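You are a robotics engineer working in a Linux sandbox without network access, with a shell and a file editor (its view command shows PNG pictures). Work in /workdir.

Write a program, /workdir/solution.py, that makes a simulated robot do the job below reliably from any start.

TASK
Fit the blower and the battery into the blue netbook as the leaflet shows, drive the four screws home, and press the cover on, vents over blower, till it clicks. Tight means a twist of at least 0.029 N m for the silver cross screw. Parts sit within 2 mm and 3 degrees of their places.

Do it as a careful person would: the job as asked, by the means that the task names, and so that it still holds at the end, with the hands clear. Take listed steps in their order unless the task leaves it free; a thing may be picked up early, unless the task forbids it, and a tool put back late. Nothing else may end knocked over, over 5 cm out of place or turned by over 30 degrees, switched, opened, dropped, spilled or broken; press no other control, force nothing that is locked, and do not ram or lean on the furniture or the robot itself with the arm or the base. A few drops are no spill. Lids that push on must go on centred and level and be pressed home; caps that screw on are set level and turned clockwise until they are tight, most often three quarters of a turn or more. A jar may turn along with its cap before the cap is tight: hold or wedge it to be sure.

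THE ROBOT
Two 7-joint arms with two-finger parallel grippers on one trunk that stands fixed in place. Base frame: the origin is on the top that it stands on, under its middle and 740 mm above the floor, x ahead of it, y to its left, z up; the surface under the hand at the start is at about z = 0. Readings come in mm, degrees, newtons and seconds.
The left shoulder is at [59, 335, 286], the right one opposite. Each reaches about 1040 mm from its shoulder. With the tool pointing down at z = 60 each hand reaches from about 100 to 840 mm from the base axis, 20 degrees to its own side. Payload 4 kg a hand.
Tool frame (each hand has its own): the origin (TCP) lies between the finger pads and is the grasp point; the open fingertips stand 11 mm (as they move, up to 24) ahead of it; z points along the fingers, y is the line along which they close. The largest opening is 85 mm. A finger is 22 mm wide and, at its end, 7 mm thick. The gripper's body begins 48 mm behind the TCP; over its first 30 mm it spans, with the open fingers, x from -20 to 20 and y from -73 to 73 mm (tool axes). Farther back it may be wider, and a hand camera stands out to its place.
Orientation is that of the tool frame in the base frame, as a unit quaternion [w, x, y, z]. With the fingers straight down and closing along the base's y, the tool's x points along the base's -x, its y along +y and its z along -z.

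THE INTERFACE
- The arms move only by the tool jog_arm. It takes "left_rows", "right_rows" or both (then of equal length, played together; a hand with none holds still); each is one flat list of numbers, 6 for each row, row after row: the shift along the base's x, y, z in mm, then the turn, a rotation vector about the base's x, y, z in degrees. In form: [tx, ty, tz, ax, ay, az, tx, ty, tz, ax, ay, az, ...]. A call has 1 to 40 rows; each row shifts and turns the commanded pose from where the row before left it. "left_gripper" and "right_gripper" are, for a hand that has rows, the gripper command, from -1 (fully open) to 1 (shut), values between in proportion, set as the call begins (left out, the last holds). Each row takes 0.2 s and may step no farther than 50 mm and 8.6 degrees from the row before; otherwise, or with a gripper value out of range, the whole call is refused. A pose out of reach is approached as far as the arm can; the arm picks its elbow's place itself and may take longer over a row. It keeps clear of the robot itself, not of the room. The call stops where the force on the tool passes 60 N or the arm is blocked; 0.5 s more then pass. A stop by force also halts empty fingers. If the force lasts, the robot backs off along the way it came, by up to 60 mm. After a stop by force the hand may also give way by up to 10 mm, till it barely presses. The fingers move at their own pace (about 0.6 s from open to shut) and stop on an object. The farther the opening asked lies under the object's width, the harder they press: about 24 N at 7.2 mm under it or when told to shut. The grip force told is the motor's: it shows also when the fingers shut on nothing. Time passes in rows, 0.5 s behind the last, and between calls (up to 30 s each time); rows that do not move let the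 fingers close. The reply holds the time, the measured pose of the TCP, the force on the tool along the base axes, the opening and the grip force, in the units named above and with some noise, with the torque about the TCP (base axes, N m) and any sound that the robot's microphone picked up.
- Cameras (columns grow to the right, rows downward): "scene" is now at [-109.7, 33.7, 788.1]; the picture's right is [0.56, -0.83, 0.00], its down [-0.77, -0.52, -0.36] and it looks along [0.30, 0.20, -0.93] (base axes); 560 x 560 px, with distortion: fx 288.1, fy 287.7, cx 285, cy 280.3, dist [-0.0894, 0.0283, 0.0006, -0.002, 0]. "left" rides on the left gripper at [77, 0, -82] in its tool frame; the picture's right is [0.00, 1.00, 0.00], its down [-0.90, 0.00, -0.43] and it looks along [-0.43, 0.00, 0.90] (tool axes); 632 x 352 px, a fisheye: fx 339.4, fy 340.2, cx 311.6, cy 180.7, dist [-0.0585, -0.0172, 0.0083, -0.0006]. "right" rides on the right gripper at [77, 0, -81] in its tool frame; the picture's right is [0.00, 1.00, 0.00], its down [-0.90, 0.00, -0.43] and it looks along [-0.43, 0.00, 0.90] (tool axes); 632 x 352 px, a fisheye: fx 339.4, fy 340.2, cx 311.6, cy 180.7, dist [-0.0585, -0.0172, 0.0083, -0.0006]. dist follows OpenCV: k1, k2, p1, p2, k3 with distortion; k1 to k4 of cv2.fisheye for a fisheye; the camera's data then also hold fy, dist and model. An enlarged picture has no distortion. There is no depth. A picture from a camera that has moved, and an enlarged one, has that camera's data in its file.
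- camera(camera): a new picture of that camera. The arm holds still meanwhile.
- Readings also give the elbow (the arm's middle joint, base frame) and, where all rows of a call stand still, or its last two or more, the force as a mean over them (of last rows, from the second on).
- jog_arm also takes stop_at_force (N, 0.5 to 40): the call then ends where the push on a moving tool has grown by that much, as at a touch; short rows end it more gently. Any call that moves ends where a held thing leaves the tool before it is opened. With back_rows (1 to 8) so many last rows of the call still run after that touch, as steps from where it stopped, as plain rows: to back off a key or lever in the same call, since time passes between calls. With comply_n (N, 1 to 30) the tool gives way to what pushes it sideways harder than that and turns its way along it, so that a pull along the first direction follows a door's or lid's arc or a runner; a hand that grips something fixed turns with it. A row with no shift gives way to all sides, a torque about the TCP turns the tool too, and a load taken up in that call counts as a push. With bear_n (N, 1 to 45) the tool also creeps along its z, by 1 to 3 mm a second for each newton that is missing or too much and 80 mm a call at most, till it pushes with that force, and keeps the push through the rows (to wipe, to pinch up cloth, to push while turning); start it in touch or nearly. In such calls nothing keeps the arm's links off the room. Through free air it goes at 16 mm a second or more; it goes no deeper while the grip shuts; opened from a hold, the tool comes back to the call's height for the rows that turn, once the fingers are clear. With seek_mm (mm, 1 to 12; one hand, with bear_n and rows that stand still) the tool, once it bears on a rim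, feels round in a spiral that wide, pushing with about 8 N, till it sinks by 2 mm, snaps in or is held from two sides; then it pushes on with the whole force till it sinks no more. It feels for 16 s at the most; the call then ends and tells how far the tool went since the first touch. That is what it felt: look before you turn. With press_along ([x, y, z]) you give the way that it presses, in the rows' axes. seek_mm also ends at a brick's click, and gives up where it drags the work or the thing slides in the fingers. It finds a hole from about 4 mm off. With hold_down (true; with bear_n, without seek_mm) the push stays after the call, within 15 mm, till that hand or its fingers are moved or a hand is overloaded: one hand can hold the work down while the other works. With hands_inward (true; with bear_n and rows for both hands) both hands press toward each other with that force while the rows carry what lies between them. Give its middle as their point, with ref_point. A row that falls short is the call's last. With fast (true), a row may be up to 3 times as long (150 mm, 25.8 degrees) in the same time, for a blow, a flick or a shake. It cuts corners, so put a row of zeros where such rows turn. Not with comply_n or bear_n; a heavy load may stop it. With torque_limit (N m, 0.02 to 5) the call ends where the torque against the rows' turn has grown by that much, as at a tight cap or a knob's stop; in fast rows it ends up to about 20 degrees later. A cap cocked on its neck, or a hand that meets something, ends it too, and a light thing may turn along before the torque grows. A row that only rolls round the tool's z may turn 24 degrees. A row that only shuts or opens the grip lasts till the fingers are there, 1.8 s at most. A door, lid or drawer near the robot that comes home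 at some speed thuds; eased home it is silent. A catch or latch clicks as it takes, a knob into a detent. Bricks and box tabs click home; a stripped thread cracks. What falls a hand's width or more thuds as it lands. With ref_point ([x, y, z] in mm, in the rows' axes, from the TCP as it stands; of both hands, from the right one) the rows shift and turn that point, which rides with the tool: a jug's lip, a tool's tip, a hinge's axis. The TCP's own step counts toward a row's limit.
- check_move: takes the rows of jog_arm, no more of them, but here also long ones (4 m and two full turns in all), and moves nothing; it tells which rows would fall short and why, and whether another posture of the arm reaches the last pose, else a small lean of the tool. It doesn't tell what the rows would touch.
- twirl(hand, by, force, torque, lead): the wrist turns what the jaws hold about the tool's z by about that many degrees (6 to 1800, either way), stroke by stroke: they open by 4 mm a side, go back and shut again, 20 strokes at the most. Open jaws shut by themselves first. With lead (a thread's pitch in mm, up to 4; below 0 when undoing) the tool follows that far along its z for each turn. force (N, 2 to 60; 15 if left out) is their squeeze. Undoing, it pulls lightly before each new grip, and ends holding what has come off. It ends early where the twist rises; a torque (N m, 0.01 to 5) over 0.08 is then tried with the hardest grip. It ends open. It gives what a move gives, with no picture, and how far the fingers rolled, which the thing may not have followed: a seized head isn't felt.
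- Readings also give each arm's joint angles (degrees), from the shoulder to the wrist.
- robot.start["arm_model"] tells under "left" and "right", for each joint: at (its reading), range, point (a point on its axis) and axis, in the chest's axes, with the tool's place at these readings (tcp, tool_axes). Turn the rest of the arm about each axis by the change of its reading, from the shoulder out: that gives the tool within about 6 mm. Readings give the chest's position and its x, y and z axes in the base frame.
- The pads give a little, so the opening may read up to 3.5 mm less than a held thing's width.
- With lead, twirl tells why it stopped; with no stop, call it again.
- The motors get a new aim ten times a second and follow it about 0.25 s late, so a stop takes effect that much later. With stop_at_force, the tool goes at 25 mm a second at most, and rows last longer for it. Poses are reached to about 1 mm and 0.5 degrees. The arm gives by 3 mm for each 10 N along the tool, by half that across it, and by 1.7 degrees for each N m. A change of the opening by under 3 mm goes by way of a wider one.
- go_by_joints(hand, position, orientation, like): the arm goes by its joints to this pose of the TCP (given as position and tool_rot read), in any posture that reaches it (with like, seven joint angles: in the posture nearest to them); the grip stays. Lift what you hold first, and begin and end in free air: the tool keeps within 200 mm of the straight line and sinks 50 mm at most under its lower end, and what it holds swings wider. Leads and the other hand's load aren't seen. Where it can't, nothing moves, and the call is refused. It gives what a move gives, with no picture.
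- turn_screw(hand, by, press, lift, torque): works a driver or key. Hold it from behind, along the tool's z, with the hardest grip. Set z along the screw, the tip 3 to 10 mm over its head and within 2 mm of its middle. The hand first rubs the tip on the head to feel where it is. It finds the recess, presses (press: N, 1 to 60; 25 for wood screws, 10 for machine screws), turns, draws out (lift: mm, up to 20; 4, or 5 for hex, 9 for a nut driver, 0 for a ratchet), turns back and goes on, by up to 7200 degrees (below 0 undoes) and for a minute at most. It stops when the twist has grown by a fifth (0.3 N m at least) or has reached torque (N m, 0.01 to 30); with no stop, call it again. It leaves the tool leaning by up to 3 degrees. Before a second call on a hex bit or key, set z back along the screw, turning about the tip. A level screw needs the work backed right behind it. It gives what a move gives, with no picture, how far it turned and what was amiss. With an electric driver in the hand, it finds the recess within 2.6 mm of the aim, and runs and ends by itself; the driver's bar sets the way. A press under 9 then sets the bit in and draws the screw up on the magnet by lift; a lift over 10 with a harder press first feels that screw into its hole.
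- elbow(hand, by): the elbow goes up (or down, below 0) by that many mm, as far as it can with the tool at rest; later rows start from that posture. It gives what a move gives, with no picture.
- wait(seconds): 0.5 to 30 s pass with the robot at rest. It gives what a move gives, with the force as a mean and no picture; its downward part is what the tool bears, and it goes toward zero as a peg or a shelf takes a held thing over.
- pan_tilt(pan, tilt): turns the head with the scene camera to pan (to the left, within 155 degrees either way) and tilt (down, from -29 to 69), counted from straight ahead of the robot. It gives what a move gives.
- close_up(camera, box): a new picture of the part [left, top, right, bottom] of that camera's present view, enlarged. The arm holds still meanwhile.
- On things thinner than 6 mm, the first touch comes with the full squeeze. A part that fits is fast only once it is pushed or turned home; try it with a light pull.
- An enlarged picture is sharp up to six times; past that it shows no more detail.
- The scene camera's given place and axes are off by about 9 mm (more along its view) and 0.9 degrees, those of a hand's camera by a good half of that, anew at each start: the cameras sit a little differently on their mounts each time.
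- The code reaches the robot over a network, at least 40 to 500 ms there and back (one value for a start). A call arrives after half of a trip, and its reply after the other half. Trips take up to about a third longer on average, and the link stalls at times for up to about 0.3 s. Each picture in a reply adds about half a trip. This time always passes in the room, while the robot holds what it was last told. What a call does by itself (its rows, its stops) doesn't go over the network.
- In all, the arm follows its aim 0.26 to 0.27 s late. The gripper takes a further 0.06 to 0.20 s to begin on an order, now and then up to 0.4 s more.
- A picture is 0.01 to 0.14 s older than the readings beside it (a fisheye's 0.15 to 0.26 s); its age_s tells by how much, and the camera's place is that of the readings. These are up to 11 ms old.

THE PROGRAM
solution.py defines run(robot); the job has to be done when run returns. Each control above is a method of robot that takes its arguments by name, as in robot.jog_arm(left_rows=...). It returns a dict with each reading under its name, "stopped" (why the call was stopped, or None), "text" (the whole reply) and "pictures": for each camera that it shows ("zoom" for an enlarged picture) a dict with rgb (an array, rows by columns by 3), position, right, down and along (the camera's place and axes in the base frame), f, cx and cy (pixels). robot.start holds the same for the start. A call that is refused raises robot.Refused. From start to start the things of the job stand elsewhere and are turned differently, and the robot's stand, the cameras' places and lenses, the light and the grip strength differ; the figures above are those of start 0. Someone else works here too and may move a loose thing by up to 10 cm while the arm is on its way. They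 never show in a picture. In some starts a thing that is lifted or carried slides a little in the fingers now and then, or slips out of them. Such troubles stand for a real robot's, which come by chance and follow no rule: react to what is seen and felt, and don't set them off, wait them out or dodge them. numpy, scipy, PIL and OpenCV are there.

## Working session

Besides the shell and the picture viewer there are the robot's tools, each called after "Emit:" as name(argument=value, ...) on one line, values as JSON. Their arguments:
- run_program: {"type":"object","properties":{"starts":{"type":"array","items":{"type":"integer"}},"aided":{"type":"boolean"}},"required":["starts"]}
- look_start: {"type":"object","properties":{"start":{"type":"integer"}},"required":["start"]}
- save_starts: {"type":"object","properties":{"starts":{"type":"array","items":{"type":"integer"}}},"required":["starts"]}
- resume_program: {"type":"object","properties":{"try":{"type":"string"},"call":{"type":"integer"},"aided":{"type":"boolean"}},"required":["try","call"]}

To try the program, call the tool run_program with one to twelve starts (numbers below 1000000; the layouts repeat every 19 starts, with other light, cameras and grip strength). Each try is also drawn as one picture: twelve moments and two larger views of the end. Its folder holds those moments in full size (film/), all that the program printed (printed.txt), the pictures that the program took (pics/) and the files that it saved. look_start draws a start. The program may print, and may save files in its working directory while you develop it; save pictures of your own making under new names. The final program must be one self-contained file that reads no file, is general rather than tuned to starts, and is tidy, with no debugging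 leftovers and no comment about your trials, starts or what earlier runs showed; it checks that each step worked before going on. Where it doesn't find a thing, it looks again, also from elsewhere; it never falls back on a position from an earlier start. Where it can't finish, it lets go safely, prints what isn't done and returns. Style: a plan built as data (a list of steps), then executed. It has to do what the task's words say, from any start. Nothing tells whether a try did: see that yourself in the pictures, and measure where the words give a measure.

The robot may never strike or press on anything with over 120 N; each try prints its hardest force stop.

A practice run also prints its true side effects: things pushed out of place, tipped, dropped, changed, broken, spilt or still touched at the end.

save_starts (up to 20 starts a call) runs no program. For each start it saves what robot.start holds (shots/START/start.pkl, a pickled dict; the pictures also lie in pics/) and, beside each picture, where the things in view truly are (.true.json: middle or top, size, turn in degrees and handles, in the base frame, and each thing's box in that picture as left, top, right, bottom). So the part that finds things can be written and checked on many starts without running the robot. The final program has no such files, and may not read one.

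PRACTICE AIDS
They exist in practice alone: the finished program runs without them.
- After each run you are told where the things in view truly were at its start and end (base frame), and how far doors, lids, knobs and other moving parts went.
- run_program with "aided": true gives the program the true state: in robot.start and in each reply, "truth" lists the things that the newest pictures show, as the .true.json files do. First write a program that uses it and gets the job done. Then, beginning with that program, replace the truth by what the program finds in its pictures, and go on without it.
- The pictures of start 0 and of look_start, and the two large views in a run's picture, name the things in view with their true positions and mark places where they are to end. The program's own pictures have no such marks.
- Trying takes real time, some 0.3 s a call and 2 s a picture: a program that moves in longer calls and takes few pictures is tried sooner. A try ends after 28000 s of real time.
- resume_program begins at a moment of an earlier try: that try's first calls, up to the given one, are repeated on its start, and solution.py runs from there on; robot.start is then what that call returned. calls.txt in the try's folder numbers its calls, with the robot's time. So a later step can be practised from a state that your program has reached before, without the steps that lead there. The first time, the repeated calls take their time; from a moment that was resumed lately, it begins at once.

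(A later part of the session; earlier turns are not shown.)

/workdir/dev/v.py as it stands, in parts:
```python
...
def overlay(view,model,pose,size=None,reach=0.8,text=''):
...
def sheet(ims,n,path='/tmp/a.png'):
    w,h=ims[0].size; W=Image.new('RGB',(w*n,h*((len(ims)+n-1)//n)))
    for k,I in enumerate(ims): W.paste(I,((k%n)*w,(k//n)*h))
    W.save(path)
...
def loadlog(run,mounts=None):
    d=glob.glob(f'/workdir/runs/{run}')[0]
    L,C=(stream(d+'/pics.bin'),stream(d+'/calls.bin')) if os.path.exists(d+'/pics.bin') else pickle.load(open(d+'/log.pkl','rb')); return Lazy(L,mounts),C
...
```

View /workdir/runs/058_start149/film.png

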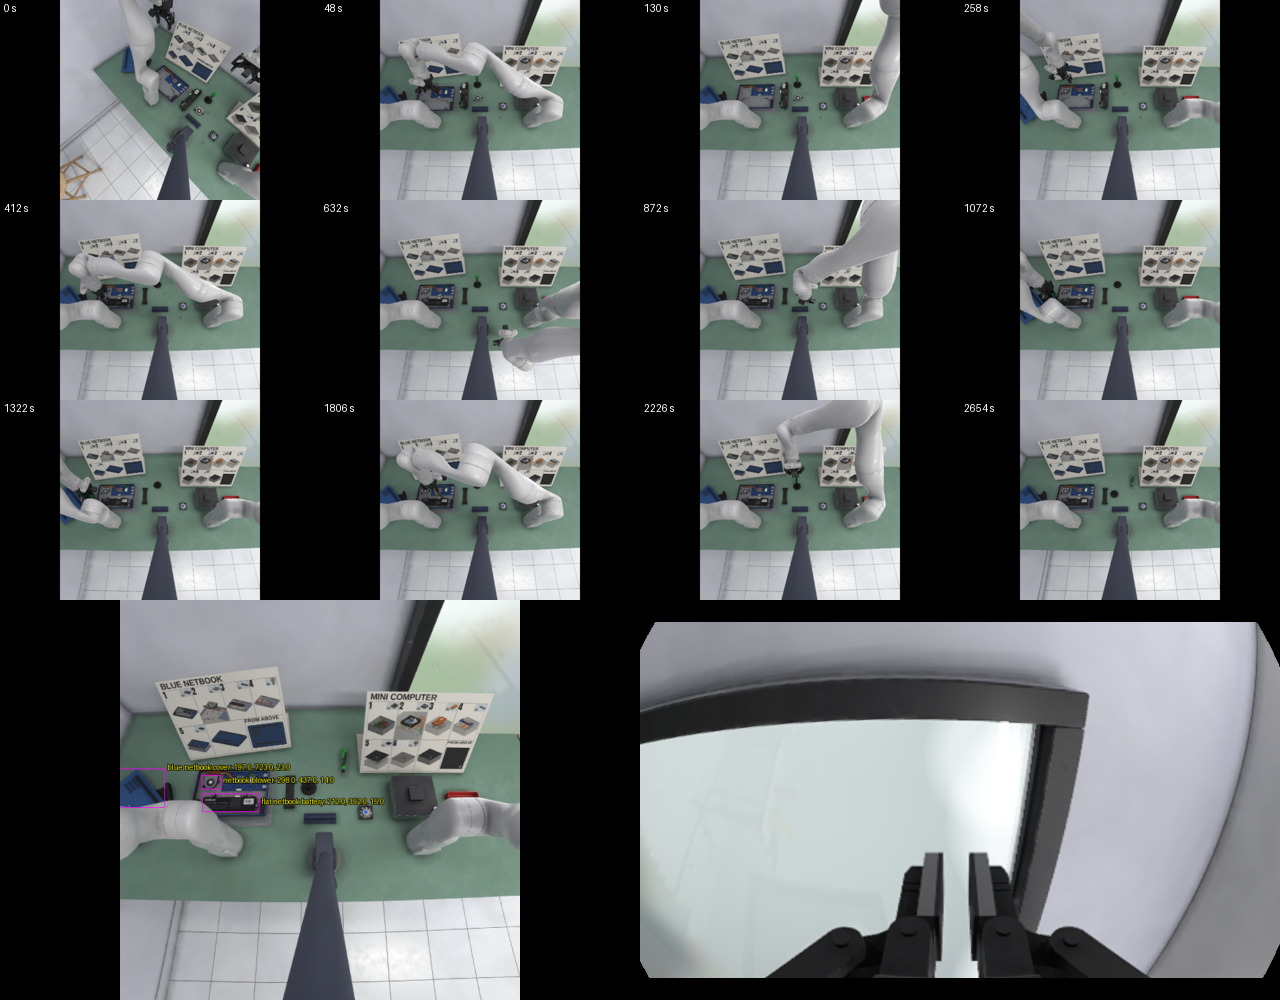

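```bash
cd /workdir; awk -F'[][ ]' '$2>=1120 && $2<=1240' runs/058_start149/trace.txt | cut -c1-210 | grep -v "measure COLLAR"
```

```text
[1122 p196 t2104]   measure DRIVER [p195] -> Fit([195.0, 245.4, 38.4, -0.1, 0.2] 0.91 0.57)
[1122 p196 t2104]   hold screwdriver [1.6, 0.2, 106.2, 103.4, 179.7] -> None
[1122 p196 t2104]   screw_heads -> [Head([195.0, 245.5, 10.6] 0.84 0.61)]
[1124 p196 t2107]   jog {'bear_n': 6, 'torque_limit': 0.07, 'comply_n': 2} [195.3, 244.8, 19.4, -20.2, 0.6] j3,7 [-14.0, -0.0] open 21.3 [0.7, 0.3, 1.1] [-0.01, 0.05, -0.03] stopped in row 7 (right hand): the t
[1128 p196 t2112] STEP 33 put the screwdriver back | screws [] {0: 22.6, 1: 22.7, 2: 22.7, 3: 22.4}
[1131 p197 t2116]   search FOOT [p196] -> Fit([347.1, 36.6, 0.0, -0.6, 0.0] 0.92 1.00)
[1132 p197 t2120]    !! go_by_joints stopped (right hand): the held thing left the tool; the commanded pose is now the measured one
[1132 p197 t2120] TROUBLE Trouble('the held thing slipped out of the fingers') at command < _cmded < go < hop < travel < approach < carry < stow_driver
[1132 p197 t2120] STEP 34 raise the hand clear and empty it | screws [] {0: 22.6, 1: 22.7, 2: 22.7, 3: 22.4}
[1135 p198 t2124]   search FOOT [p197] -> Fit([346.6, 36.8, 0.0, 1.0, 0.0] 0.76 1.00)
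[1138 p199 t2127]   standing_driver -> [-4.9, 1.0, 17.3, -11.9, 13.0]
[1138 p199 t2127] STEP 35 pick up the fallen screwdriver | screws [] {0: 22.6, 1: 22.7, 2: 22.7, 3: 22.4}
[1141 p200 t2134]   search FOOT [p199] -> Fit([347.0, 36.8, 0.0, -2.5, 0.0] 0.82 1.00)
[1141 p200 t2134]   best_grasp screwdriver -> Grasp(right [-0.0, 0.0, 106.0, -0.0, 0.0] [43.0, 39.0, 0.0, 89.0, -12.0, 60.0, 132.0] 13)
[1141 p200 t2134]   best_grasp screwdriver -> Grasp(right [-0.0, 0.0, 106.0, -0.0, 0.0] [43.0, 39.0, 0.0, 89.0, -12.0, 60.0, 132.0] 11)
[1144 p201 t2136]   search FOOT [p200] -> Fit([347.0, 36.8, 0.0, -2.5, 0.0] 0.82 1.00)
[1144 p201 t2136]   best_grasp screwdriver -> Grasp(right [0.0, -0.0, 106.0, -0.0, 0.0] [43.0, 39.0, 0.0, 89.0, -12.0, 60.0, 132.0] 11)
[1145 p201 t2138]   jog {'right_gripper': 0.17370892018779338} [328.4, 40.8, 161.0, 165.1, 174.9] j3,7 [-1.0, 117.0] open 34.8 [-0.8, 0.0, 0.1] [0.02, 0.01, -0.01] 
[1150 p202 t2143]   fit_lying FOOT [p200 p201] -> Fit([346.9, 36.8, 0.0, -4.6, 0.0] 0.85 1.00)
[1150 p202 t2143]   measure FOOT [p201] -> Fit([346.9, 36.8, 0.0, -4.6, 0.0] 0.83 1.00)
[1152 p202 t2148]   lower_fingers screwdriver [365.3, 32.9, 120.6, 168.1, 167.0] -> True
[1153 p202 t2149]   jog {'right_gripper': 1.0} [365.2, 33.0, 120.4, 168.2, 167.2] j3,7 [-3.0, 130.0] open 21.8 [0.2, -0.3, 0.6] [-0.04, 0.01, -0.01] 
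[1154 p202 t2150]   jog {'right_gripper': 0.17370892018779338} [365.2, 32.9, 120.3, 168.2, 167.2] j3,7 [-3.0, 130.0] open 35.9 [0.1, -0.9, -0.1] [-0.01, 0.01, -0.02] 
[1156 p202 t2153]   jog {'right_gripper': 1.0} [364.9, 32.9, 120.1, 163.1, 167.3] j3,7 [-4.0, 124.0] open 22.2 [0.2, 1.2, 0.5] [0.0, 0.01, 0.05] 
[1157 p202 t2154]   jog {'right_gripper': 0.17370892018779338} [364.9, 32.9, 120.0, 163.1, 167.3] j3,7 [-4.0, 124.0] open 35.1 [-0.1, -0.2, -0.3] [-0.02, 0.0, -0.01] 
[1159 p202 t2156]   jog {'right_gripper': 1.0} [365.1, 32.4, 120.0, 172.3, 167.6] j3,7 [-7.0, 132.0] open 21.5 [-0.4, -0.7, 0.7] [-0.02, 0.01, 0.02] 
[1159 p202 t2156]   hold screwdriver [1.1, 0.0, 105.4, -175.9, 179.4] -> None
[1160 p202 t2157]   take screwdriver -> True
[1163 p203 t2160]   search FOOT [p202] -> Fit([346.4, 36.8, 0.0, 1.0, 0.0] 0.92 1.00)
[1166 p204 t2164]   measure DRIVER [p203] -> Fit([350.1, 36.6, 64.1, 0.1, 2.0] 0.55 0.58)
[1166 p204 t2164]   hold screwdriver [-4.7, 1.1, 104.7, -175.7, 174.6] -> None
[1168 p204 t2167]   feel [346.4, 36.8, 6.0, 0.0, 0.0] 42 -> 39.52
[1169 p204 t2173]   jog {'bear_n': 5, 'press_along': [0, 0, -1], 'seek_mm': 4} [349.8, 36.7, 32.5, 0.0, 0.4] j3,7 [-1.0, 135.0] open 21.1 [-0.3, 0.0, 0.5] [-0.03, 0.01, 0.02] stopped in row 5 (right hand): it s
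[1170 p204 t2190]   jog {'bear_n': 5, 'press_along': [0, 0, -1], 'seek_mm': 2} [349.7, 37.4, 32.4, -1.2, 0.9] j3,7 [-4.0, 132.0] open 21.1 [-1.6, -2.1, 7.3] [-0.21, -0.05, -0.07] 
[1171 p204 t2192]   jog {'bear_n': 5, 'press_along': [0, 0, -1], 'comply_n': 1} [349.6, 37.7, 32.4, -0.2, 0.4] j3,7 [-4.0, 132.0] open 21.1 [0.2, -0.9, 2.6] [-0.09, -0.1, 0.01] 
[1175 p205 t2196]   search FOOT [p204] -> Fit([341.9, 37.1, 0.0, 0.4, 0.0] 0.94 1.00)
[1178 p206 t2199]   measure DRIVER [p205] -> Fit([341.9, 36.3, 64.1, 0.0, 0.2] 0.57 0.57)
[1178 p206 t2199]   hold screwdriver [-4.9, 1.5, 104.5, -175.6, 173.8] -> None
[1180 p206 t2202]   feel [341.9, 37.1, 6.0, 0.0, 0.0] 42 -> 39.53
[1181 p206 t2208]   jog {'bear_n': 5, 'press_along': [0, 0, -1], 'seek_mm': 4} [344.4, 37.6, 32.5, 0.0, 0.6] j3,7 [-2.0, 134.0] open 21.1 [-0.5, 0.4, 0.7] [-0.01, 0.02, 0.02] stopped in row 5 (right hand): it s
[1182 p206 t2226]   jog {'bear_n': 5, 'press_along': [0, 0, -1], 'seek_mm': 2} [343.9, 38.6, 32.7, -0.6, 0.7] j3,7 [-6.0, 132.0] open 21.1 [0.5, -0.9, 4.3] [-0.13, -0.02, 0.01] 
[1183 p206 t2227]   jog {'bear_n': 5, 'press_along': [0, 0, -1], 'comply_n': 1} [343.9, 38.9, 32.6, -0.2, 0.6] j3,7 [-6.0, 132.0] open 21.1 [1.2, -1.1, 4.5] [-0.13, -0.08, -0.01] 
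[1187 p207 t2231]   search FOOT [p206] -> Fit([336.7, 39.6, 0.0, -0.9, 0.0] 0.94 1.00)
[1190 p208 t2235]   measure DRIVER [p207] -> Fit([337.3, 39.6, 64.4, 0.0, 0.1] 0.43 0.58)
[1192 p208 t2238]   feel [336.7, 39.6, 6.0, 0.0, 0.0] 42 -> 39.43
[1193 p208 t2244]   jog {'bear_n': 5, 'press_along': [0, 0, -1], 'seek_mm': 4} [338.7, 40.2, 32.7, 0.1, 0.5] j3,7 [-2.0, 133.0] open 21.1 [-0.5, 0.2, 1.0] [-0.05, -0.03, 0.02] stopped in row 5 (right hand): it 
[1194 p208 t2261]   jog {'bear_n': 5, 'press_along': [0, 0, -1], 'seek_mm': 2} [338.4, 41.2, 32.5, -1.0, 0.6] j3,7 [-5.0, 130.0] open 21.1 [1.0, -1.4, 4.0] [-0.15, -0.02, 0.02] 
[1195 p208 t2263]   jog {'bear_n': 5, 'press_along': [0, 0, -1], 'comply_n': 1} [338.4, 41.3, 32.4, -0.1, 0.4] j3,7 [-6.0, 131.0] open 21.1 [1.1, -0.8, 4.4] [-0.14, -0.06, -0.01] 
[1196 p208 t2264] TROUBLE Trouble("the screwdriver doesn't go into its foot") at stow_driver < retrieve_driver
[1196 p208 t2264] STEP 36 raise the hand clear and empty it | screws [] {0: 22.6, 1: 22.7, 2: 22.7, 3: 22.4}
[1199 p209 t2267]   search FOOT [p208] -> Fit([330.8, 40.5, 0.0, -0.5, 0.0] 0.94 1.00)
[1202 p210 t2270]   measure DRIVER [p209] -> Fit([331.1, 39.6, 63.6, 0.3, 0.5] 0.55 0.58)
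[1202 p210 t2270]   hold screwdriver [-4.9, 0.9, 104.6, -175.7, 174.1] -> None
[1204 p210 t2273]   feel [330.8, 40.5, 6.0, 0.0, 0.0] 42 -> 39.46
[1205 p210 t2279]   jog {'bear_n': 5, 'press_along': [0, 0, -1], 'seek_mm': 4} [334.0, 40.2, 32.6, 0.3, 0.7] j3,7 [-2.0, 133.0] open 21.1 [0.5, 0.1, 0.8] [0.04, 0.06, -0.01] stopped in row 5 (right hand): it sa
[1206 p210 t2297]   jog {'bear_n': 5, 'press_along': [0, 0, -1], 'seek_mm': 2} [333.5, 41.4, 32.5, -0.7, 0.7] j3,7 [-6.0, 129.0] open 21.1 [0.0, -1.6, 5.6] [-0.2, -0.06, 0.03] 
[1207 p210 t2298]   jog {'bear_n': 5, 'press_along': [0, 0, -1], 'comply_n': 1} [333.3, 41.6, 32.5, 0.2, 1.0] j3,7 [-6.0, 130.0] open 21.1 [-0.1, -1.6, 5.3] [-0.16, -0.02, 0.02] 
[1211 p211 t2302]   search FOOT [p210] -> Fit([324.8, 41.9, 0.0, -4.1, 0.0] 0.94 1.00)
[1214 p212 t2306]   measure DRIVER [p211] -> Fit([324.9, 41.7, 63.9, -0.1, 0.1] 0.55 0.58)
[1214 p212 t2306]   hold screwdriver [-5.2, 1.0, 104.5, -175.7, 173.8] -> None
[1216 p212 t2309]   feel [324.8, 41.9, 6.0, 0.0, 0.0] 42 -> 39.72
[1217 p212 t2315]   jog {'bear_n': 5, 'press_along': [0, 0, -1], 'seek_mm': 4} [327.8, 42.5, 32.5, -0.1, 0.6] j3,7 [-2.0, 132.0] open 21.1 [0.8, -0.1, -0.2] [0.02, -0.02, -0.02] stopped in row 5 (right hand): i
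[1218 p212 t2332]   jog {'bear_n': 5, 'press_along': [0, 0, -1], 'seek_mm': 2} [327.3, 44.0, 32.5, -1.4, 0.8] j3,7 [-5.0, 129.0] open 21.1 [1.0, -1.2, 6.2] [-0.22, -0.09, 0.01] 
[1219 p212 t2334]   jog {'bear_n': 5, 'press_along': [0, 0, -1], 'comply_n': 1} [327.3, 44.2, 32.5, 0.1, 0.5] j3,7 [-6.0, 130.0] open 21.1 [0.0, -0.6, 4.4] [-0.1, -0.03, -0.01] 
[1223 p213 t2338]   search FOOT [p212] -> Fit([319.9, 44.5, 0.0, -0.8, 0.0] 0.94 1.00)
[1226 p214 t2341]   measure DRIVER [p213] -> Fit([319.8, 43.8, 63.8, -0.2, 0.1] 0.55 0.58)
[1226 p214 t2341]   hold screwdriver [-4.9, 1.2, 104.5, -175.6, 173.7] -> None
[1229 p214 t2345]   feel [319.9, 44.5, 6.0, 0.0, 0.0] 42 -> 39.65
[1230 p214 t2352]   jog {'bear_n': 5, 'press_along': [0, 0, -1], 'seek_mm': 4} [321.7, 42.8, 32.5, -0.2, 0.4] j3,7 [-1.0, 132.0] open 21.1 [1.1, 0.2, 0.7] [-0.01, 0.01, 0.02] stopped in row 5 (right hand): it s
[1231 p214 t2369]   jog {'bear_n': 5, 'press_along': [0, 0, -1], 'seek_mm': 2} [321.4, 44.5, 32.5, -1.5, 0.3] j3,7 [-4.0, 129.0] open 21.1 [-0.7, -0.6, 5.5] [-0.22, 0.07, -0.01] 
[1232 p214 t2371]   jog {'bear_n': 5, 'press_along': [0, 0, -1], 'comply_n': 1} [321.7, 44.5, 32.5, -0.1, 0.1] j3,7 [-5.0, 130.0] open 21.1 [-1.0, -1.3, 7.3] [-0.23, 0.02, -0.02] 
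[1233 p214 t2372] TROUBLE Trouble("the screwdriver doesn't go into its foot") at stow_driver < put_away < recover
[1233 p214 t2372] STEP 37 raise the hand clear and empty it | screws [] {0: 22.6, 1: 22.7, 2: 22.7, 3: 22.4}
[1236 p215 t2375]   search FOOT [p214] -> Fit([314.4, 45.8, 0.0, -0.7, 0.0] 0.94 1.00)
[1239 p216 t2378]   measure DRIVER [p215] -> Fit([315.4, 46.0, 63.7, 0.3, 0.8] 0.43 0.58)
```

```bash
cd /workdir; awk -F'[][ ]' '$2>=345 && $2<=470' runs/058_start142/trace.txt | cut -c1-210 | grep -v "measure COLLAR"
```

```text
[347 p70 t638]   measure DRIVER [p69] -> Fit([242.8, 108.8, 43.9, 135.0, 0.3] 0.91 0.54)
[347 p70 t638]   hold screwdriver [-9.4, -0.2, 105.7, -0.1, 172.7] -> None
[350 p70 t648]   hold screwdriver [-9.4, -0.2, 105.9, -0.1, 172.7] -> None
[353 p71 t651]   measure DRIVER [p70] -> Fit([242.6, 108.6, 41.7, 135.0, 0.5] 0.91 0.54)
[353 p71 t651]   hold screwdriver [-9.4, -0.2, 106.0, -0.1, 172.8] -> None
[353 p71 t651] TROUBLE Trouble('the screwdriver has slid in the fingers') at drive_screw
[353 p71 t651] STEP 9 raise the hand clear and empty it | screws [] {0: 25.7, 1: 27.0, 2: 27.0, 3: 27.0}
[355 p71 t656]    !! go_by_joints stopped (right hand): the held thing left the tool; the commanded pose is now the measured one
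[355 p71 t656] TROUBLE Trouble('the held thing slipped out of the fingers') at command < _cmded < go < hop < travel < face < face < view_of < locate < stow_driver < put_away < recover
[355 p71 t656] STEP 10 raise the hand clear and empty it | screws [] {0: 25.7, 1: 27.0, 2: 27.0, 3: 27.0}
[358 p72 t659]   search FOOT [p71] -> Fit([383.8, -333.9, 0.0, -1.6, 0.0] 0.79 1.00)
[361 p73 t663]   standing_driver -> None
[361 p73 t663] TROUBLE Trouble('the screwdriver is not in its foot') at check_foot < recover
[361 p73 t663] STEP 11 raise the hand clear and empty it | screws [] {0: 25.7, 1: 27.0, 2: 27.0, 3: 27.0}
[361 p73 t663] STEP 12 pick up the fallen screwdriver | screws [] {0: 25.7, 1: 27.0, 2: 27.0, 3: 27.0}
[364 p74 t668]   fallen_driver -> None
[367 p75 t673]   fallen_driver -> Fit([373.0, -170.5, 5.5, -175.7, 8.9] 0.89 1.00)
[370 p76 t679]   fallen_driver -> Fit([371.5, -169.9, 1.2, -172.0, 0.5] 0.91 1.00)
[370 p76 t679]   best_grasp screwdriver -> Grasp(right [16.0, -0.4, 28.8, 0.0, 10.0] [19.0, 34.0, 0.0, 130.0, -33.0, 18.0, 21.0] -25)
[370 p76 t679]   best_grasp screwdriver -> Grasp(left [34.1, -0.0, 25.5, -0.0, 48.0] [84.0, 60.0, 0.0, 86.0, 61.0, 57.0, -138.0] -24)
[377 p77 t695]   search NETBOOK [p76] -> Fit([281.0, -2.4, 0.0, -90.2, 0.0] 0.83 0.88)
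[388 p81 t718]   search NETBOOK [p77] -> Fit([281.0, -2.3, 0.0, -90.2, 0.0] 0.91 0.84)
[388 p81 t718]   search NETBOOK [p78] -> Fit([284.4, -4.6, 0.0, -90.2, 0.0] 0.91 0.96)
[388 p81 t718]   search NETBOOK [p79] -> Fit([287.3, -0.4, -0.5, -90.4, 0.3] 0.95 0.93)
[388 p81 t718]   search NETBOOK [p80] -> Fit([286.6, -1.1, 1.6, -90.2, 0.3] 0.96 0.93)
[388 p81 t718]   measure NETBOOK [p77 p78 p79 p80] -> Fit([283.9, -0.7, -0.7, -90.2, 0.0] 0.96 0.96)
[391 p82 t725]   fallen_driver -> Fit([370.6, -170.2, 1.3, -171.5, 0.9] 0.88 1.00)
[391 p82 t725]   best_grasp screwdriver -> Grasp(left [34.1, 0.0, 25.5, 0.0, 48.0] [84.0, 60.0, 0.0, 86.0, 60.0, 57.0, -138.0] -9)
[392 p82 t728]   jog {'left_gripper': 0.267605633802817} [337.8, -160.9, 74.5, -14.9, 155.2] j3,7 [-0.0, -91.0] open 31.6 [-0.5, 0.6, -0.4] [-0.02, 0.04, -0.02] 
[396 p82 t740]   lower_fingers screwdriver [337.2, -175.2, 27.3, 8.5, 132.9] -> True
[397 p82 t741]   jog {'left_gripper': 1.0} [337.3, -174.1, 28.7, 8.5, 133.0] j3,7 [3.0, -136.0] open 21.2 [-0.2, 0.0, -0.4] [-0.01, -0.01, 0.0] 
[398 p82 t742]   hold screwdriver [54.6, 0.0, 82.9, 180.0, 138.0] -> None
[399 p82 t744]   take screwdriver -> True
[404 p83 t758]   search FOOT [p82] -> Fit([383.4, -334.5, 0.0, 4.0, 0.0] 0.94 1.00)
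[407 p84 t764]   measure LYING_DRIVER [p83] -> Fit([402.0, -344.5, 139.7, 151.3, 117.5] 0.38 0.57)
[407 p84 t764]   measure LYING_DRIVER [p83] -> Fit([400.7, -343.4, 137.3, 150.2, 116.0] 0.24 0.58)
[407 p84 t764]   measure LYING_DRIVER [p83] -> Fit([399.2, -342.7, 133.8, 152.7, 109.5] 0.54 0.59)
[407 p84 t764]   measure LYING_DRIVER [p83] -> Fit([398.0, -342.0, 133.2, 154.0, 104.1] 0.52 0.59)
[407 p84 t764]   measure LYING_DRIVER [p83] -> Fit([396.9, -341.5, 130.7, 152.0, 97.5] 0.68 0.59)
[407 p84 t764]   measure LYING_DRIVER [p83] -> Fit([396.8, -341.4, 131.0, 151.7, 96.8] 0.65 0.59)
[407 p84 t764]   measure LYING_DRIVER [p83] -> Fit([394.5, -340.3, 128.1, 162.5, 91.3] 0.65 0.59)
[407 p84 t764]   measure LYING_DRIVER [p83] -> Fit([394.4, -340.2, 128.2, -71.2, 89.8] 0.65 0.58)
[407 p84 t764]   measure LYING_DRIVER [p83] -> Fit([393.4, -339.9, 127.1, -143.1, 90.3] 0.56 0.58)
[407 p84 t764]   measure LYING_DRIVER [p83] -> Fit([389.1, -337.2, 125.1, -31.3, 81.1] 0.27 0.58)
[407 p84 t764]   measure LYING_DRIVER [p83] -> Fit([387.7, -336.5, 124.3, -29.3, 78.4] 0.23 0.58)
[407 p84 t764]   measure LYING_DRIVER [p83] -> Fit([386.0, -335.1, 123.5, -30.4, 74.8] 0.21 0.58)
[407 p84 t764]   measure LYING_DRIVER [p83] -> Fit([385.6, -335.3, 123.7, -31.0, 73.2] 0.20 0.57)
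[407 p84 t764]   measure LYING_DRIVER [p83] -> Fit([385.6, -335.3, 123.7, -30.6, 73.2] 0.23 0.58)
[407 p84 t764]   measure LYING_DRIVER [p83] -> Fit([382.9, -333.1, 123.9, -31.3, 67.1] 0.12 0.56)
[407 p84 t764]   hold screwdriver [43.5, 0.1, 90.2, 180.0, 145.5] -> None
[409 p84 t774]   feel [383.4, -334.5, 6.0, 0.0, 0.0] 42 -> 13.14
[410 p84 t781]   jog {'bear_n': 5, 'press_along': [0, 0, -1], 'seek_mm': 4} [382.5, -339.6, 5.4, -29.8, 0.5] j3,7 [1.0, 105.0] open 21.2 [0.6, 0.1, 0.3] [0.02, 0.03, -0.04] stopped in row 5 (left hand): it sank
[411 p84 t782]   jog {'left_gripper': 0.29107981220657286} [368.5, -331.4, 104.2, 150.3, 144.9] j3,7 [1.0, 105.0] open 30.6 [-1.1, -0.6, 0.1] [-0.03, 0.02, -0.02] 
[412 p84 t784]    !! go_by_joints heard: thud
[418 p85 t792]   search FOOT [p84] -> Fit([384.8, -335.0, 0.0, 0.7, 0.0] 0.89 1.00)
[421 p86 t799]   standing_driver -> None
[421 p86 t799] TROUBLE Trouble('the screwdriver is not in its foot') at check_foot < stow_driver < retrieve_driver
[421 p86 t799] STEP 13 raise the hand clear and empty it | screws [] {0: 25.7, 1: 27.0, 2: 27.0, 3: 27.0}
[421 p86 t799] STEP 14 pick up the fallen screwdriver | screws [] {0: 25.7, 1: 27.0, 2: 27.0, 3: 27.0}
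[424 p87 t804]   fallen_driver -> Fit([399.7, -286.3, 11.3, -13.3, 6.6] 0.71 0.97)
[427 p88 t808]   fallen_driver -> Fit([398.1, -282.5, 1.4, -12.0, 0.4] 0.84 1.00)
[427 p88 t808]   best_grasp screwdriver -> Grasp(left [16.0, -0.0, 25.4, 0.0, 0.0] [60.0, 74.0, 0.0, 28.0, -0.0, 78.0, 132.0] -10)
[427 p88 t808]   best_grasp screwdriver -> None
[430 p89 t813]   fallen_driver -> Fit([398.2, -282.6, 1.5, -12.0, 0.2] 0.86 1.00)
[430 p89 t813]   best_grasp screwdriver -> None
[430 p89 t813]   best_grasp screwdriver -> Grasp(left [16.0, -0.0, 25.4, -0.0, 0.0] [60.0, 74.0, 0.0, 29.0, -0.0, 78.0, 132.0] -9)
[430 p89 t813]   free_place screwdriver -> [460.0, -400.0, 0.0, -12.0, 0.0]
[430 p89 t813]   best_grasp screwdriver -> Grasp(right [16.0, -0.0, 25.4, -0.0, 0.0] [7.0, 35.0, 0.0, 123.0, -0.0, 22.0, 161.0] -15)
[437 p90 t830]   fallen_driver -> Fit([398.6, -282.5, -0.9, -12.3, 3.6] 0.78 1.00)
[437 p90 t830]   best_grasp screwdriver -> Grasp(right [9.7, 0.0, 27.4, 180.0, 15.0] [15.0, 34.0, 0.0, 142.0, -34.0, -15.0, 7.0] -15)
[438 p90 t835]   jog {'right_gripper': 0.267605633802817} [428.3, -334.8, 88.9, 120.0, 169.9] j3,7 [-2.0, 135.0] open 30.7 [-0.6, 0.2, 0.0] [0.0, 0.01, -0.02] 
[444 p90 t860]   lower_fingers screwdriver [406.3, -284.2, 27.1, -12.3, 161.4] -> True
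[445 p90 t861]   jog {'right_gripper': 1.0} [405.9, -284.5, 26.3, -12.5, 161.3] j3,7 [-18.0, -151.0] open 21.2 [-1.6, -1.3, 1.4] [-0.05, 0.02, -0.01] 
[446 p90 t863]   hold screwdriver [-16.5, 0.0, 24.0, -0.0, 165.0] -> None
[447 p90 t866]   take screwdriver -> True
[451 p90 t878]   feel [460.0, -400.0, 0.0, -12.0, 0.0] 8 -> 2.37
[452 p90 t880]   jog {'right_gripper': 0.29107981220657286} [469.7, -402.3, 29.8, -12.0, 165.0] j3,7 [-0.0, -20.0] open 30.4 [-0.1, -0.4, 0.0] [0.02, 0.01, 0.03] 
[453 p90 t882]   best_grasp screwdriver -> Grasp(right [26.3, -0.0, 27.8, -0.0, 25.0] [14.0, 65.0, 50.0, 81.0, -39.0, 81.0, -150.0] 12)
[456 p91 t884]   fallen_driver -> Fit([460.3, -401.3, 1.3, -11.9, 0.2] 0.74 1.00)
[456 p91 t884]   best_grasp screwdriver -> Grasp(right [26.3, 0.0, 27.8, -0.0, 25.0] [14.0, 65.0, 50.0, 80.0, -39.0, 81.0, -150.0] 12)
[457 p91 t887]   jog {'right_gripper': 0.267605633802817} [402.2, -385.0, 87.2, -15.0, 169.9] j3,7 [-0.0, -10.0] open 30.4 [0.0, 0.3, 0.2] [-0.02, -0.03, 0.01] 
[464 p91 t913]   lower_fingers screwdriver [486.2, -406.7, 29.0, 168.1, 154.8] -> True
[465 p91 t914]   jog {'right_gripper': 1.0} [485.3, -406.8, 26.6, 168.4, 155.0] j3,7 [47.0, -151.0] open 21.3 [0.5, -0.3, 1.4] [0.01, 0.0, 0.01] 
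[466 p91 t916]   hold screwdriver [74.6, 0.0, 53.7, 180.0, 115.0] -> None
[467 p91 t917]   take screwdriver -> True
```

```bash
cd /workdir/dev; cat > t1.py <<'E'
from v import *
ims=[]
for run,idx in (('058_start149',(197,198,199,201,202,203,205,207)),('058_start142',(82,83,84,85))):
    V,C=loadlog(run)
    for i in idx:
        v=V[i]; ims.append(overlay(v,None,None,400,text=f'{run} {i} {v.tag}'))
sheet(ims,4)
E
python3 t1.py; sed -n 145,180p ../src/b_models.py
```

```text
    Part(rect(-139.9, 139.9, -94.9, 94.9, 8), 5.4, BLUE, BLUER, 3),
    *[Part(rect(u - 1.35, u + 1.35, v - 6.45, v + 6.45), 6.5, BLACK, DARKER)
      for u in np.linspace(-110.8, -58.8, 11) for v in (24, 40, 56)],
    Part(rect(-22, 60, -33, -4), 6, (45, 70, 110)),
    *[Part(rect(-109.7, 109.7, v - 4.9, v + 4.9, 2), 12.6, BLACK, WARMER, 7) for v in STRIPS],
], level=6, spacing=5)

# The upright screwdriver as the hand that holds it sees it: the lower end of its handle, and that of its collar.
HANDLE_END, COLLAR_END = 39.7, 22.3
HANDLE_BODY = [Part(disc(0, 0, 8.6), 52, GREEN, None, 40.5), Part(disc(0, 0, 8.6), 127, GREEN, None, 52)]
DRIVER = Model([Part(disc(0, 0, 8.5), HANDLE_END, GREEN, GREENER), *HANDLE_BODY], level=128, spacing=0.7, round_=True)
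COLLAR = Model([Part(disc(0, 0, 5.1), COLLAR_END, BLACK, DARKER), Part(disc(0, 0, 5.2), 39, BLACK, None, 23.1), *HANDLE_BODY],
               level=128, spacing=0.4, round_=True)

HANDLE = np.array([(-31, 5), (-26, 8.1), (-19, 8.5), (-8, 7.2), (2, 8.3), (15, 9.8), (34, 10.6), (46, 10.4),
                   (64.5, 9.3), (67, 4)])
LYING_DRIVER = Model([
    Part(rect(-64, -45, -2, 2), 10.6, SILVER, ANYHOW),
    Part(rect(-45, -31, -4.6, 4.6), 10.6, BLACK, DARKER),
    Part(np.vstack([HANDLE * (1, -1), HANDLE[::-1]]), 10.6, GREEN, ANYHOW),
    Part(rect(-14, 16, -7, 7), 10.6, DARK),
], level=10.6, spacing=3)

RIM, DRIVER_REST = 39.0, 6.0
FOOT = Model([
    Part(disc(0, 0, 29.9), 5.2, BLACK, DARKER, 0.4),
    Part(disc(0, 0, 11), RIM, BLACK, None, 5.2),
], level=4, spacing=3, round_=True)

SCREW = Model([Part(disc(0, 0, 3.05), 12, SILVER, ANYHOW)], level=12, spacing=0.5, round_=True)

LYING_SCREW = Model([
    Part(np.vstack([disc(-4.6, 0.65, 1.3, 90, 180), disc(-4.6, -0.65, 1.3, 180, 270), [(0.9, -1.95), (0.9, -3.5)],
                    disc(4.2, -0.9, 2.6, 270, 360), disc(4.2, 0.9, 2.6, 0, 90), [(0.9, 3.5), (0.9, 1.95)]]),
         3.2, SILVER, ANYHOW),
], level=3.2, spacing=0.5)
```

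View /tmp/a.png

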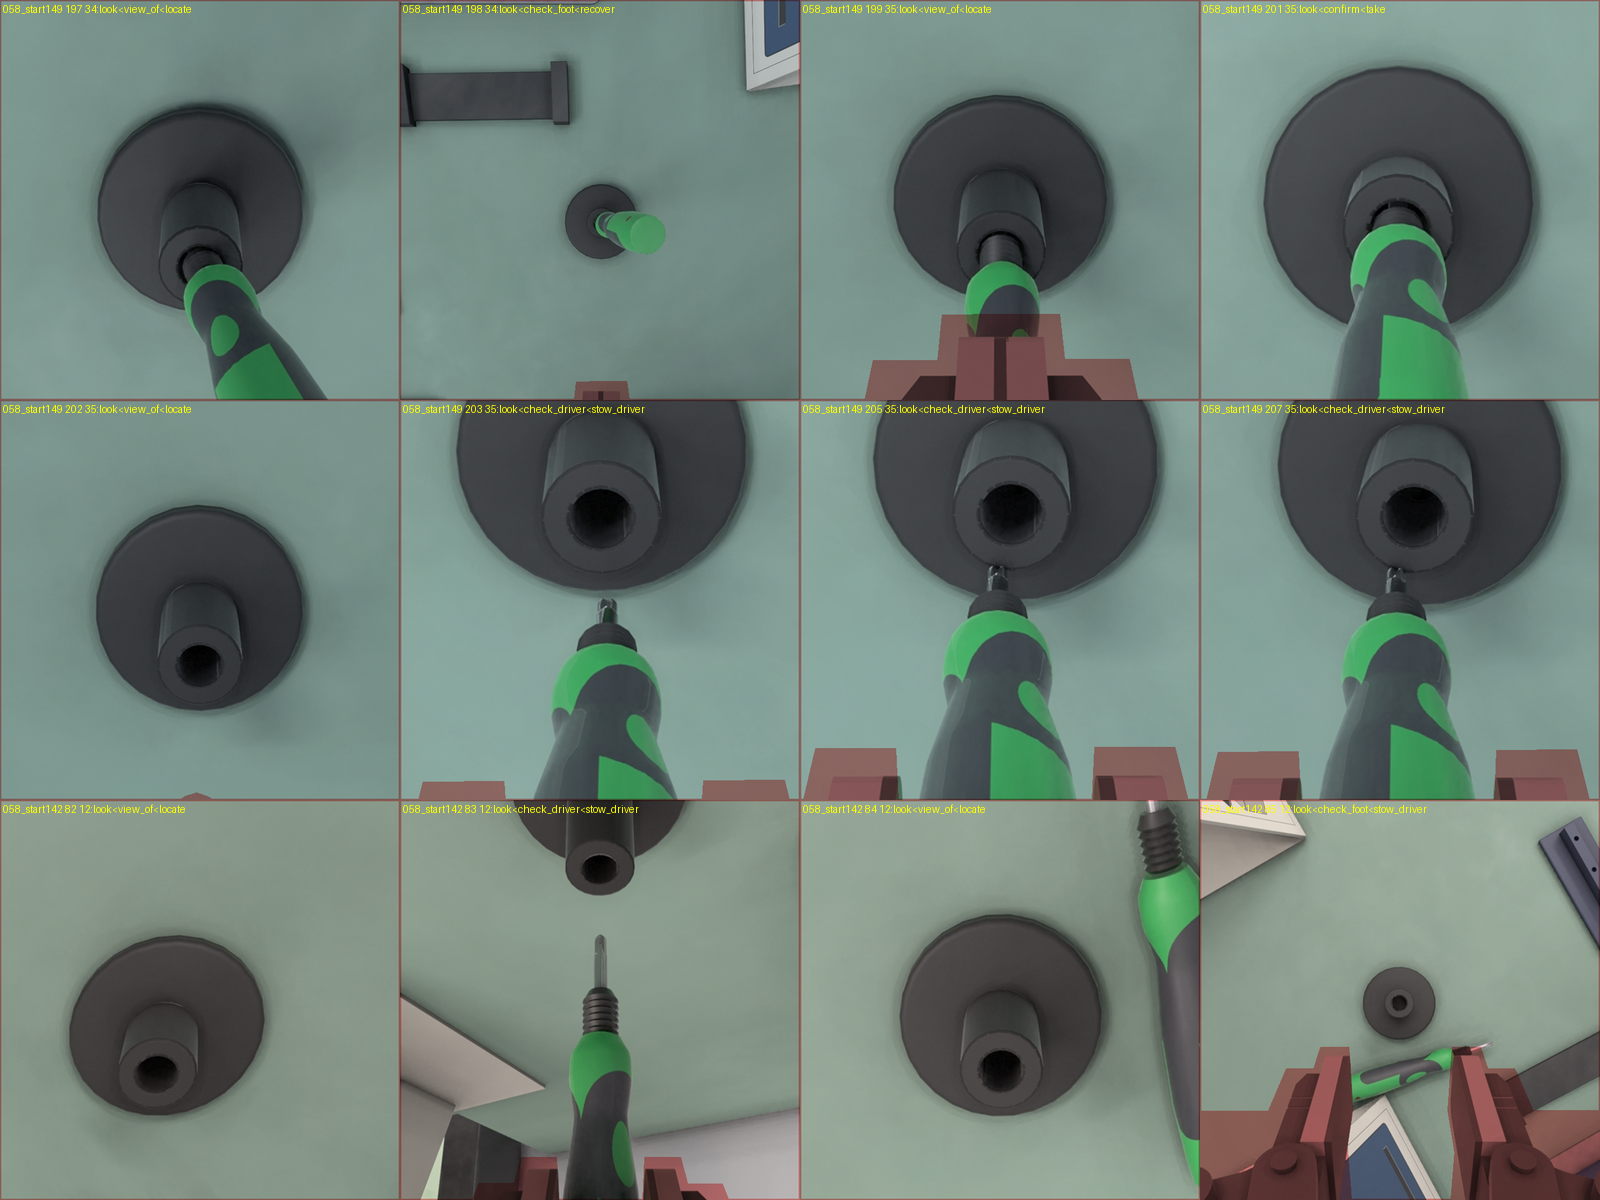

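```bash
cd /workdir/dev; sed -n 1,175p ../src/c_vision.py; grep -n "def swung" -A6 ../src/*.py; sed -n 1,75p ../src/b_models.py
```

```text
# ---------------------------------------------------------------- pictures

class View:
    """An enlarged picture. `mount` is the shared correction of its camera's given place and axes."""

    def __init__(self, picture, carrier, mount):
        self.rgb = picture["rgb"].astype(np.float32)
        self.f, self.centre = picture["f"], np.array([picture["cx"], picture["cy"]])
        self.carrier, self.mount, self.aim = carrier, mount, np.eye(4)
        self.aim[:3, :3] = carrier[:3, :3].T @ axes_of(picture)
        self.clear = (self.rgb.sum(-1) > 0).astype(np.uint8)
        self.clear[:2] = self.clear[-2:] = self.clear[:, :2] = self.clear[:, -2:] = 0

    @property
    def camera(self):
        return self.carrier @ frame(self.mount[:3], self.mount[3:]) @ self.aim

    def pixels(self, points):
        local = apply(inverse(self.camera), points)
        return self.centre + self.f * local[..., :2] / np.maximum(local[..., 2:], 1e-3)

    def ground(self, pixels, height):
        """Where the rays through these pixels meet the level plane at `height`."""
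        camera, offsets = self.camera, (np.asarray(pixels, float) - self.centre) / self.f
        rays = offsets @ camera[:3, :2].T + camera[:3, 2]
        return camera[:3, 3] + rays * (height - camera[2, 3]) / np.minimum(rays[..., 2:], -0.05)

    def sample(self, points):
        """The colours at a grid of points, and where they are not hidden."""
        pixels = np.clip(self.pixels(points), -9, 9999).astype(np.float32)
        return (cv2.remap(self.rgb, pixels, None, cv2.INTER_LINEAR),
                cv2.remap(self.clear, pixels, None, cv2.INTER_NEAREST) > 0)

    def hide(self, points):
        """Mark the convex body with these corners as part of the robot."""
        ahead = apply(inverse(self.camera), points)[:, 2] > 5
        if ahead.sum() > 2:
            hull = cv2.convexHull(np.clip(self.pixels(points[ahead]), -2e4, 2e4).astype(np.int32))
            cv2.fillConvexPoly(self.clear, hull, 0)


def axes_of(picture):
    left, _, right = np.linalg.svd(np.stack([picture["right"], picture["down"], picture["along"]], 1))
    return left @ right


def by_camera(views):
    return [list(own) for _, own in itertools.groupby(views, lambda view: id(view.mount))]


class Chart:
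    """Pictures laid flat on a level plane. Columns run along x, rows along y.

    Where pictures overlap the sharpest counts, but the first picture's camera goes before others.
    """

    def __init__(self, views, low, high, height, scale):
        self.low, self.scale = np.array(low[:2], float), scale
        xs, ys = (np.arange(low[i], high[i], scale) for i in (0, 1))
        self.rgb = np.zeros((len(ys), len(xs), 3), np.float32)
        self.views, self.height, self.source = views, height, np.full(self.rgb.shape[:2], -1)
        sharpness = np.zeros(self.rgb.shape[:2], np.float32)
        for index, view in enumerate(views):
            reach = view.ground(corners(*[(0, len(view.rgb))] * 2), height)[:, :2]
            (c0, r0), (c1, r1) = np.maximum(self.cell([reach.min(0), reach.max(0)]), 0).astype(int)
            grid = np.stack(np.broadcast_arrays(xs[c0:c1], ys[r0:r1, None], height), -1)
            if not grid.size:
                continue
            detail = view.f / length(grid - view.camera[:3, 3])
            sharp, view.rgb = view.rgb, cv2.GaussianBlur(view.rgb, (0, 0), max(0.3, 0.4 * scale * detail.mean()))
            colours, clear = view.sample(grid)
            view.rgb = sharp
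            detail += 100 * (view.mount is views[0].mount)
            better = clear & (detail > sharpness[r0:r1, c0:c1])
            self.rgb[r0:r1, c0:c1][better] = colours[better]
            sharpness[r0:r1, c0:c1][better] = detail[better]
            self.source[r0:r1, c0:c1][better] = index
        self.seen = sharpness > 0

    def cell(self, points):
        return (np.asarray(points, float)[..., :2] - self.low) / self.scale

    def place(self, cells):
        return self.low + np.asarray(cells, float) * self.scale

    def at(self, mask, points):
        column, row = np.moveaxis(np.clip(self.cell(points), 0, np.array(mask.shape[::-1]) - 1).astype(int), -1, 0)
        return mask[row, column]

    def filled(self, outline):
        hull = cv2.convexHull(np.round(self.cell(outline)).astype(np.int32))
        return cv2.fillConvexPoly(np.zeros(self.seen.shape, np.uint8), hull, 1) > 0

    def shadow(self, blocks):
        """The part of the chart in which these boxes show."""
        mask = np.zeros_like(self.seen)
        for index in np.unique(self.source[self.seen]):
            view, part = self.views[index], self.source == index
            for block in blocks:
                mask |= part & self.filled(view.ground(view.pixels(block.corners()), self.height))
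        return mask


def shades(rgb):
    """Brightness and two colour differences; light and colour cast only add to them."""
    red, green, blue = np.moveaxis(np.log(np.asarray(rgb, np.float32) + 10), -1, 0)
    return np.stack([(red + green + blue) / 3, blue - red, green - (red + blue) / 2], -1)


def peaks(score, spacing, count, least):
    """The highest separate peaks of a picture, as (column, row, value)."""
    score, found = score.copy(), []
    while len(found) < count and score.max() > least:
        row, column = np.unravel_index(score.argmax(), score.shape)
        found.append((column, row, score[row, column]))
        cv2.circle(score, (int(column), int(row)), int(spacing), float(least), -1)
    return found


def likely_poses(model, views, low, high, base, yaws=range(0, 360, 6), cells=32):
    """Level poses, within a rectangle of the table, at which the pictures resemble the model; the best first."""
    scale = model.radius / cells
    margin = (int(model.radius / scale) + 4) * scale
    chart = Chart(views, np.subtract(low, margin), np.add(high, margin + scale), base + model.level, scale)
    if not chart.seen.any():
        return []
    image = shades(chart.rgb)
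    image[~chart.seen] = np.median(image[chart.seen], 0)
    image = cv2.GaussianBlur(image - image.mean((0, 1)), (0, 0), 0.8)
    found = []
    for yaw in (0,) if model.round else yaws:
        paint, mask = model.painted(yaw, scale)
        mask = (mask / mask.sum()).astype(np.float32)
        paint = cv2.GaussianBlur(shades(paint), (0, 0), 0.8)
        paint -= np.einsum("ij,ijk->k", mask, paint)
        power = np.einsum("ij,ijk->", mask, paint ** 2)
        inner = np.s_[len(mask) // 2:-(len(mask) // 2), len(mask) // 2:-(len(mask) // 2)]
        spread = (cv2.filter2D((image ** 2).sum(-1), -1, mask) - (cv2.filter2D(image, -1, mask) ** 2).sum(-1))[inner]
        score = cv2.matchTemplate(image, paint * mask[..., None], cv2.TM_CCORR)
        score /= np.sqrt(power * (np.maximum(spread, 0) + 0.1 * power))
        found += [(value, flat(*(chart.place((column, row)) + margin), base, yaw))
                  for column, row, value in peaks(score, 16, 2, 0.25)]
    best = []
    for _, pose in sorted(found, key=lambda entry: -entry[0]):
        if all(apart(pose, other) > model.radius / 4 or pose[:2, 0] @ other[:2, 0] < 0.9 for other in best):
            best.append(pose)
    return best[:4]


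Match = namedtuple("Match", "view shown points pixels across found offsets")
Fit = namedtuple("Fit", "pose score shown")


def match_edges(model, pose, view, reach):
    """For each edge point that shows, the strongest fitting edge within `reach` mm across it."""
    eye = view.camera[:3, 3]
    points, shown = model.edges(apply(inverse(pose), eye))
    places, normals = apply(pose, points), model.normals @ pose[:3, :3].T
    tangents = np.cross(pose[:3, 2], normals)
    pixel = np.median(length(places - eye)) / view.f
    step = max(pixel * 0.7, reach / 12)
    count = int(np.ceil(max(reach, 2 * pixel) / step))
    offsets = np.arange(-count - 3, count + 4) * step
    lines = places[:, None] + offsets[:, None] * normals[:, None]
    samples = [view.sample(lines + side * step * tangents[:, None]) for side in (-1.5, 0, 1.5)]
    shown &= samples[1][1].all(1)
    colours = sum(sample[0] for sample in samples) / 3
    inward = cv2.filter2D(colours, -1, np.array([[0.5, 1, 0, -1, -0.5]]))[:, 2:-2]
    strength = np.where(model.contrasts.any(1)[:, None], np.sum(inward * model.contrasts[:, None], -1), length(inward))
    strength /= colours.mean((1, 2))[:, None] + 30
    middle, inner = strength[:, 1:-1], offsets[3:-3]
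    ridges = (middle >= strength[:, :-2]) & (middle >= strength[:, 2:]) & (middle > 0.07)
    best = np.argmax(ridges * np.minimum(middle, 0.6) * np.exp(-(inner / inner[-1]) ** 2), 1)
    rows = np.arange(len(best))
../src/a_geometry.py:49:def swung(pose, pivot, angle):
../src/a_geometry.py-50-    """The pose after a turn about the pivot's y axis."""
../src/a_geometry.py-51-    return pivot @ frame(turn=(0, angle, 0)) @ inverse(pivot) @ pose
../src/a_geometry.py-52-
../src/a_geometry.py-53-
../src/a_geometry.py-54-def turn_of(pose):
../src/a_geometry.py-55-    return np.degrees(Rotation.from_matrix(pose[:3, :3]).as_rotvec())

# ---------------------------------------------------------------- what the things look like

def disc(u, v, radius, start=0, end=360):
    angles = np.radians(np.arange(start, end + 1e-6, 15))
    return np.stack([u + radius * np.cos(angles), v + radius * np.sin(angles)], 1)


def rect(u0, u1, v0, v1, radius=0):
    centres = ((u1 - radius, v1 - radius), (u0 + radius, v1 - radius),
               (u0 + radius, v0 + radius), (u1 - radius, v0 + radius))
    return np.vstack([disc(u, v, radius, 90 * i, 90 * i + 90) for i, (u, v) in enumerate(centres)])


def around(u, v, half):
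    return rect(u - half, u + half, v - half, v + half)


# How a part stands out from what lies round it, as weights on red, green and blue.
LIGHTER, BLUER, GREENER = np.array([[.58, .58, .58], [-.75, -.2, .95], [-.5, 1, -.5]])
DARKER, WARMER, ANYHOW = -LIGHTER, -BLUER, np.zeros(3)
MAT, BLUE, BLACK = (95, 120, 100), (40, 75, 130), (45, 45, 47)
DARK, GREY, SILVER, WHITE = (70, 70, 72), (125, 125, 130), (155, 155, 162), (205, 205, 205)
COPPER, BRASS, GREEN = (160, 95, 55), (170, 135, 50), (35, 145, 55)

# A part is an outline at the height `top`; a solid one reaches down to `bottom`.
Part = namedtuple("Part", "outline top colour contrast bottom", defaults=(None, None))


class Model:
    """A thing as painted parts (to find it) and as points on their edges (to measure it)."""

    def __init__(self, parts, level, spacing, round_=False):
        self.parts, self.level, self.round = parts, level, round_
        outlines = np.vstack([part.outline for part in parts])
        self.radius = length(outlines).max()
        self.grain = self.radius / 400
        self.rasters = [self.raster(part.outline) for part in parts]
        rows = []
        for index, part in enumerate(parts):
            if part.contrast is None:
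                continue
            ring = np.vstack([part.outline, part.outline[:1]])
            run = np.r_[0, np.cumsum(length(np.diff(ring, axis=0)))]
            count = max(6, int(run[-1] / spacing))
            stations = (np.arange(count) + 0.5) * run[-1] / count
            before, points, after = (np.stack([np.interp(stations + ds, run, ring[:, i]) for i in (0, 1)], 1)
                                     for ds in (-0.4, 0, 0.4))
            for point, (du, dv), straight in zip(points, unit(after - before), length(after - before) > 0.78):
                if straight:
                    bottom = part.top if part.bottom is None else part.bottom
                    rows.append([*point, part.top, dv, -du, 0, bottom, index, *part.contrast])
        rows = np.array(rows)
        self.points, self.normals, self.bottoms = rows[:, :3], rows[:, 3:6], rows[:, 6]
        self.owners, self.contrasts = rows[:, 7].astype(int), rows[:, 8:]

    def raster(self, outline):
        image = np.zeros((803, 803), np.uint8)
        return cv2.fillPoly(image, [np.round(outline / self.grain + 401).astype(np.int32)], 1) > 0

    def within(self, raster, points):
        column, row = np.moveaxis(np.clip(np.round(points[..., :2] / self.grain + 401), 0, 802).astype(int), -1, 0)
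        return raster[row, column]

    def edges(self, eye):
        """The edge points as seen from `eye` (in the thing's axes), and which of them show."""
        points = self.points.copy()
        facing = np.sum(self.normals * (eye - points), 1) > 0
        points[facing, 2] = self.bottoms[facing]
        rays = eye - points
        shown = np.full(len(points), eye[2] > points[:, 2].max())
        outside = points + 0.5 * self.normals
        for index, (part, raster) in enumerate(zip(self.parts, self.rasters)):
            if part.bottom is None:
                continue
```

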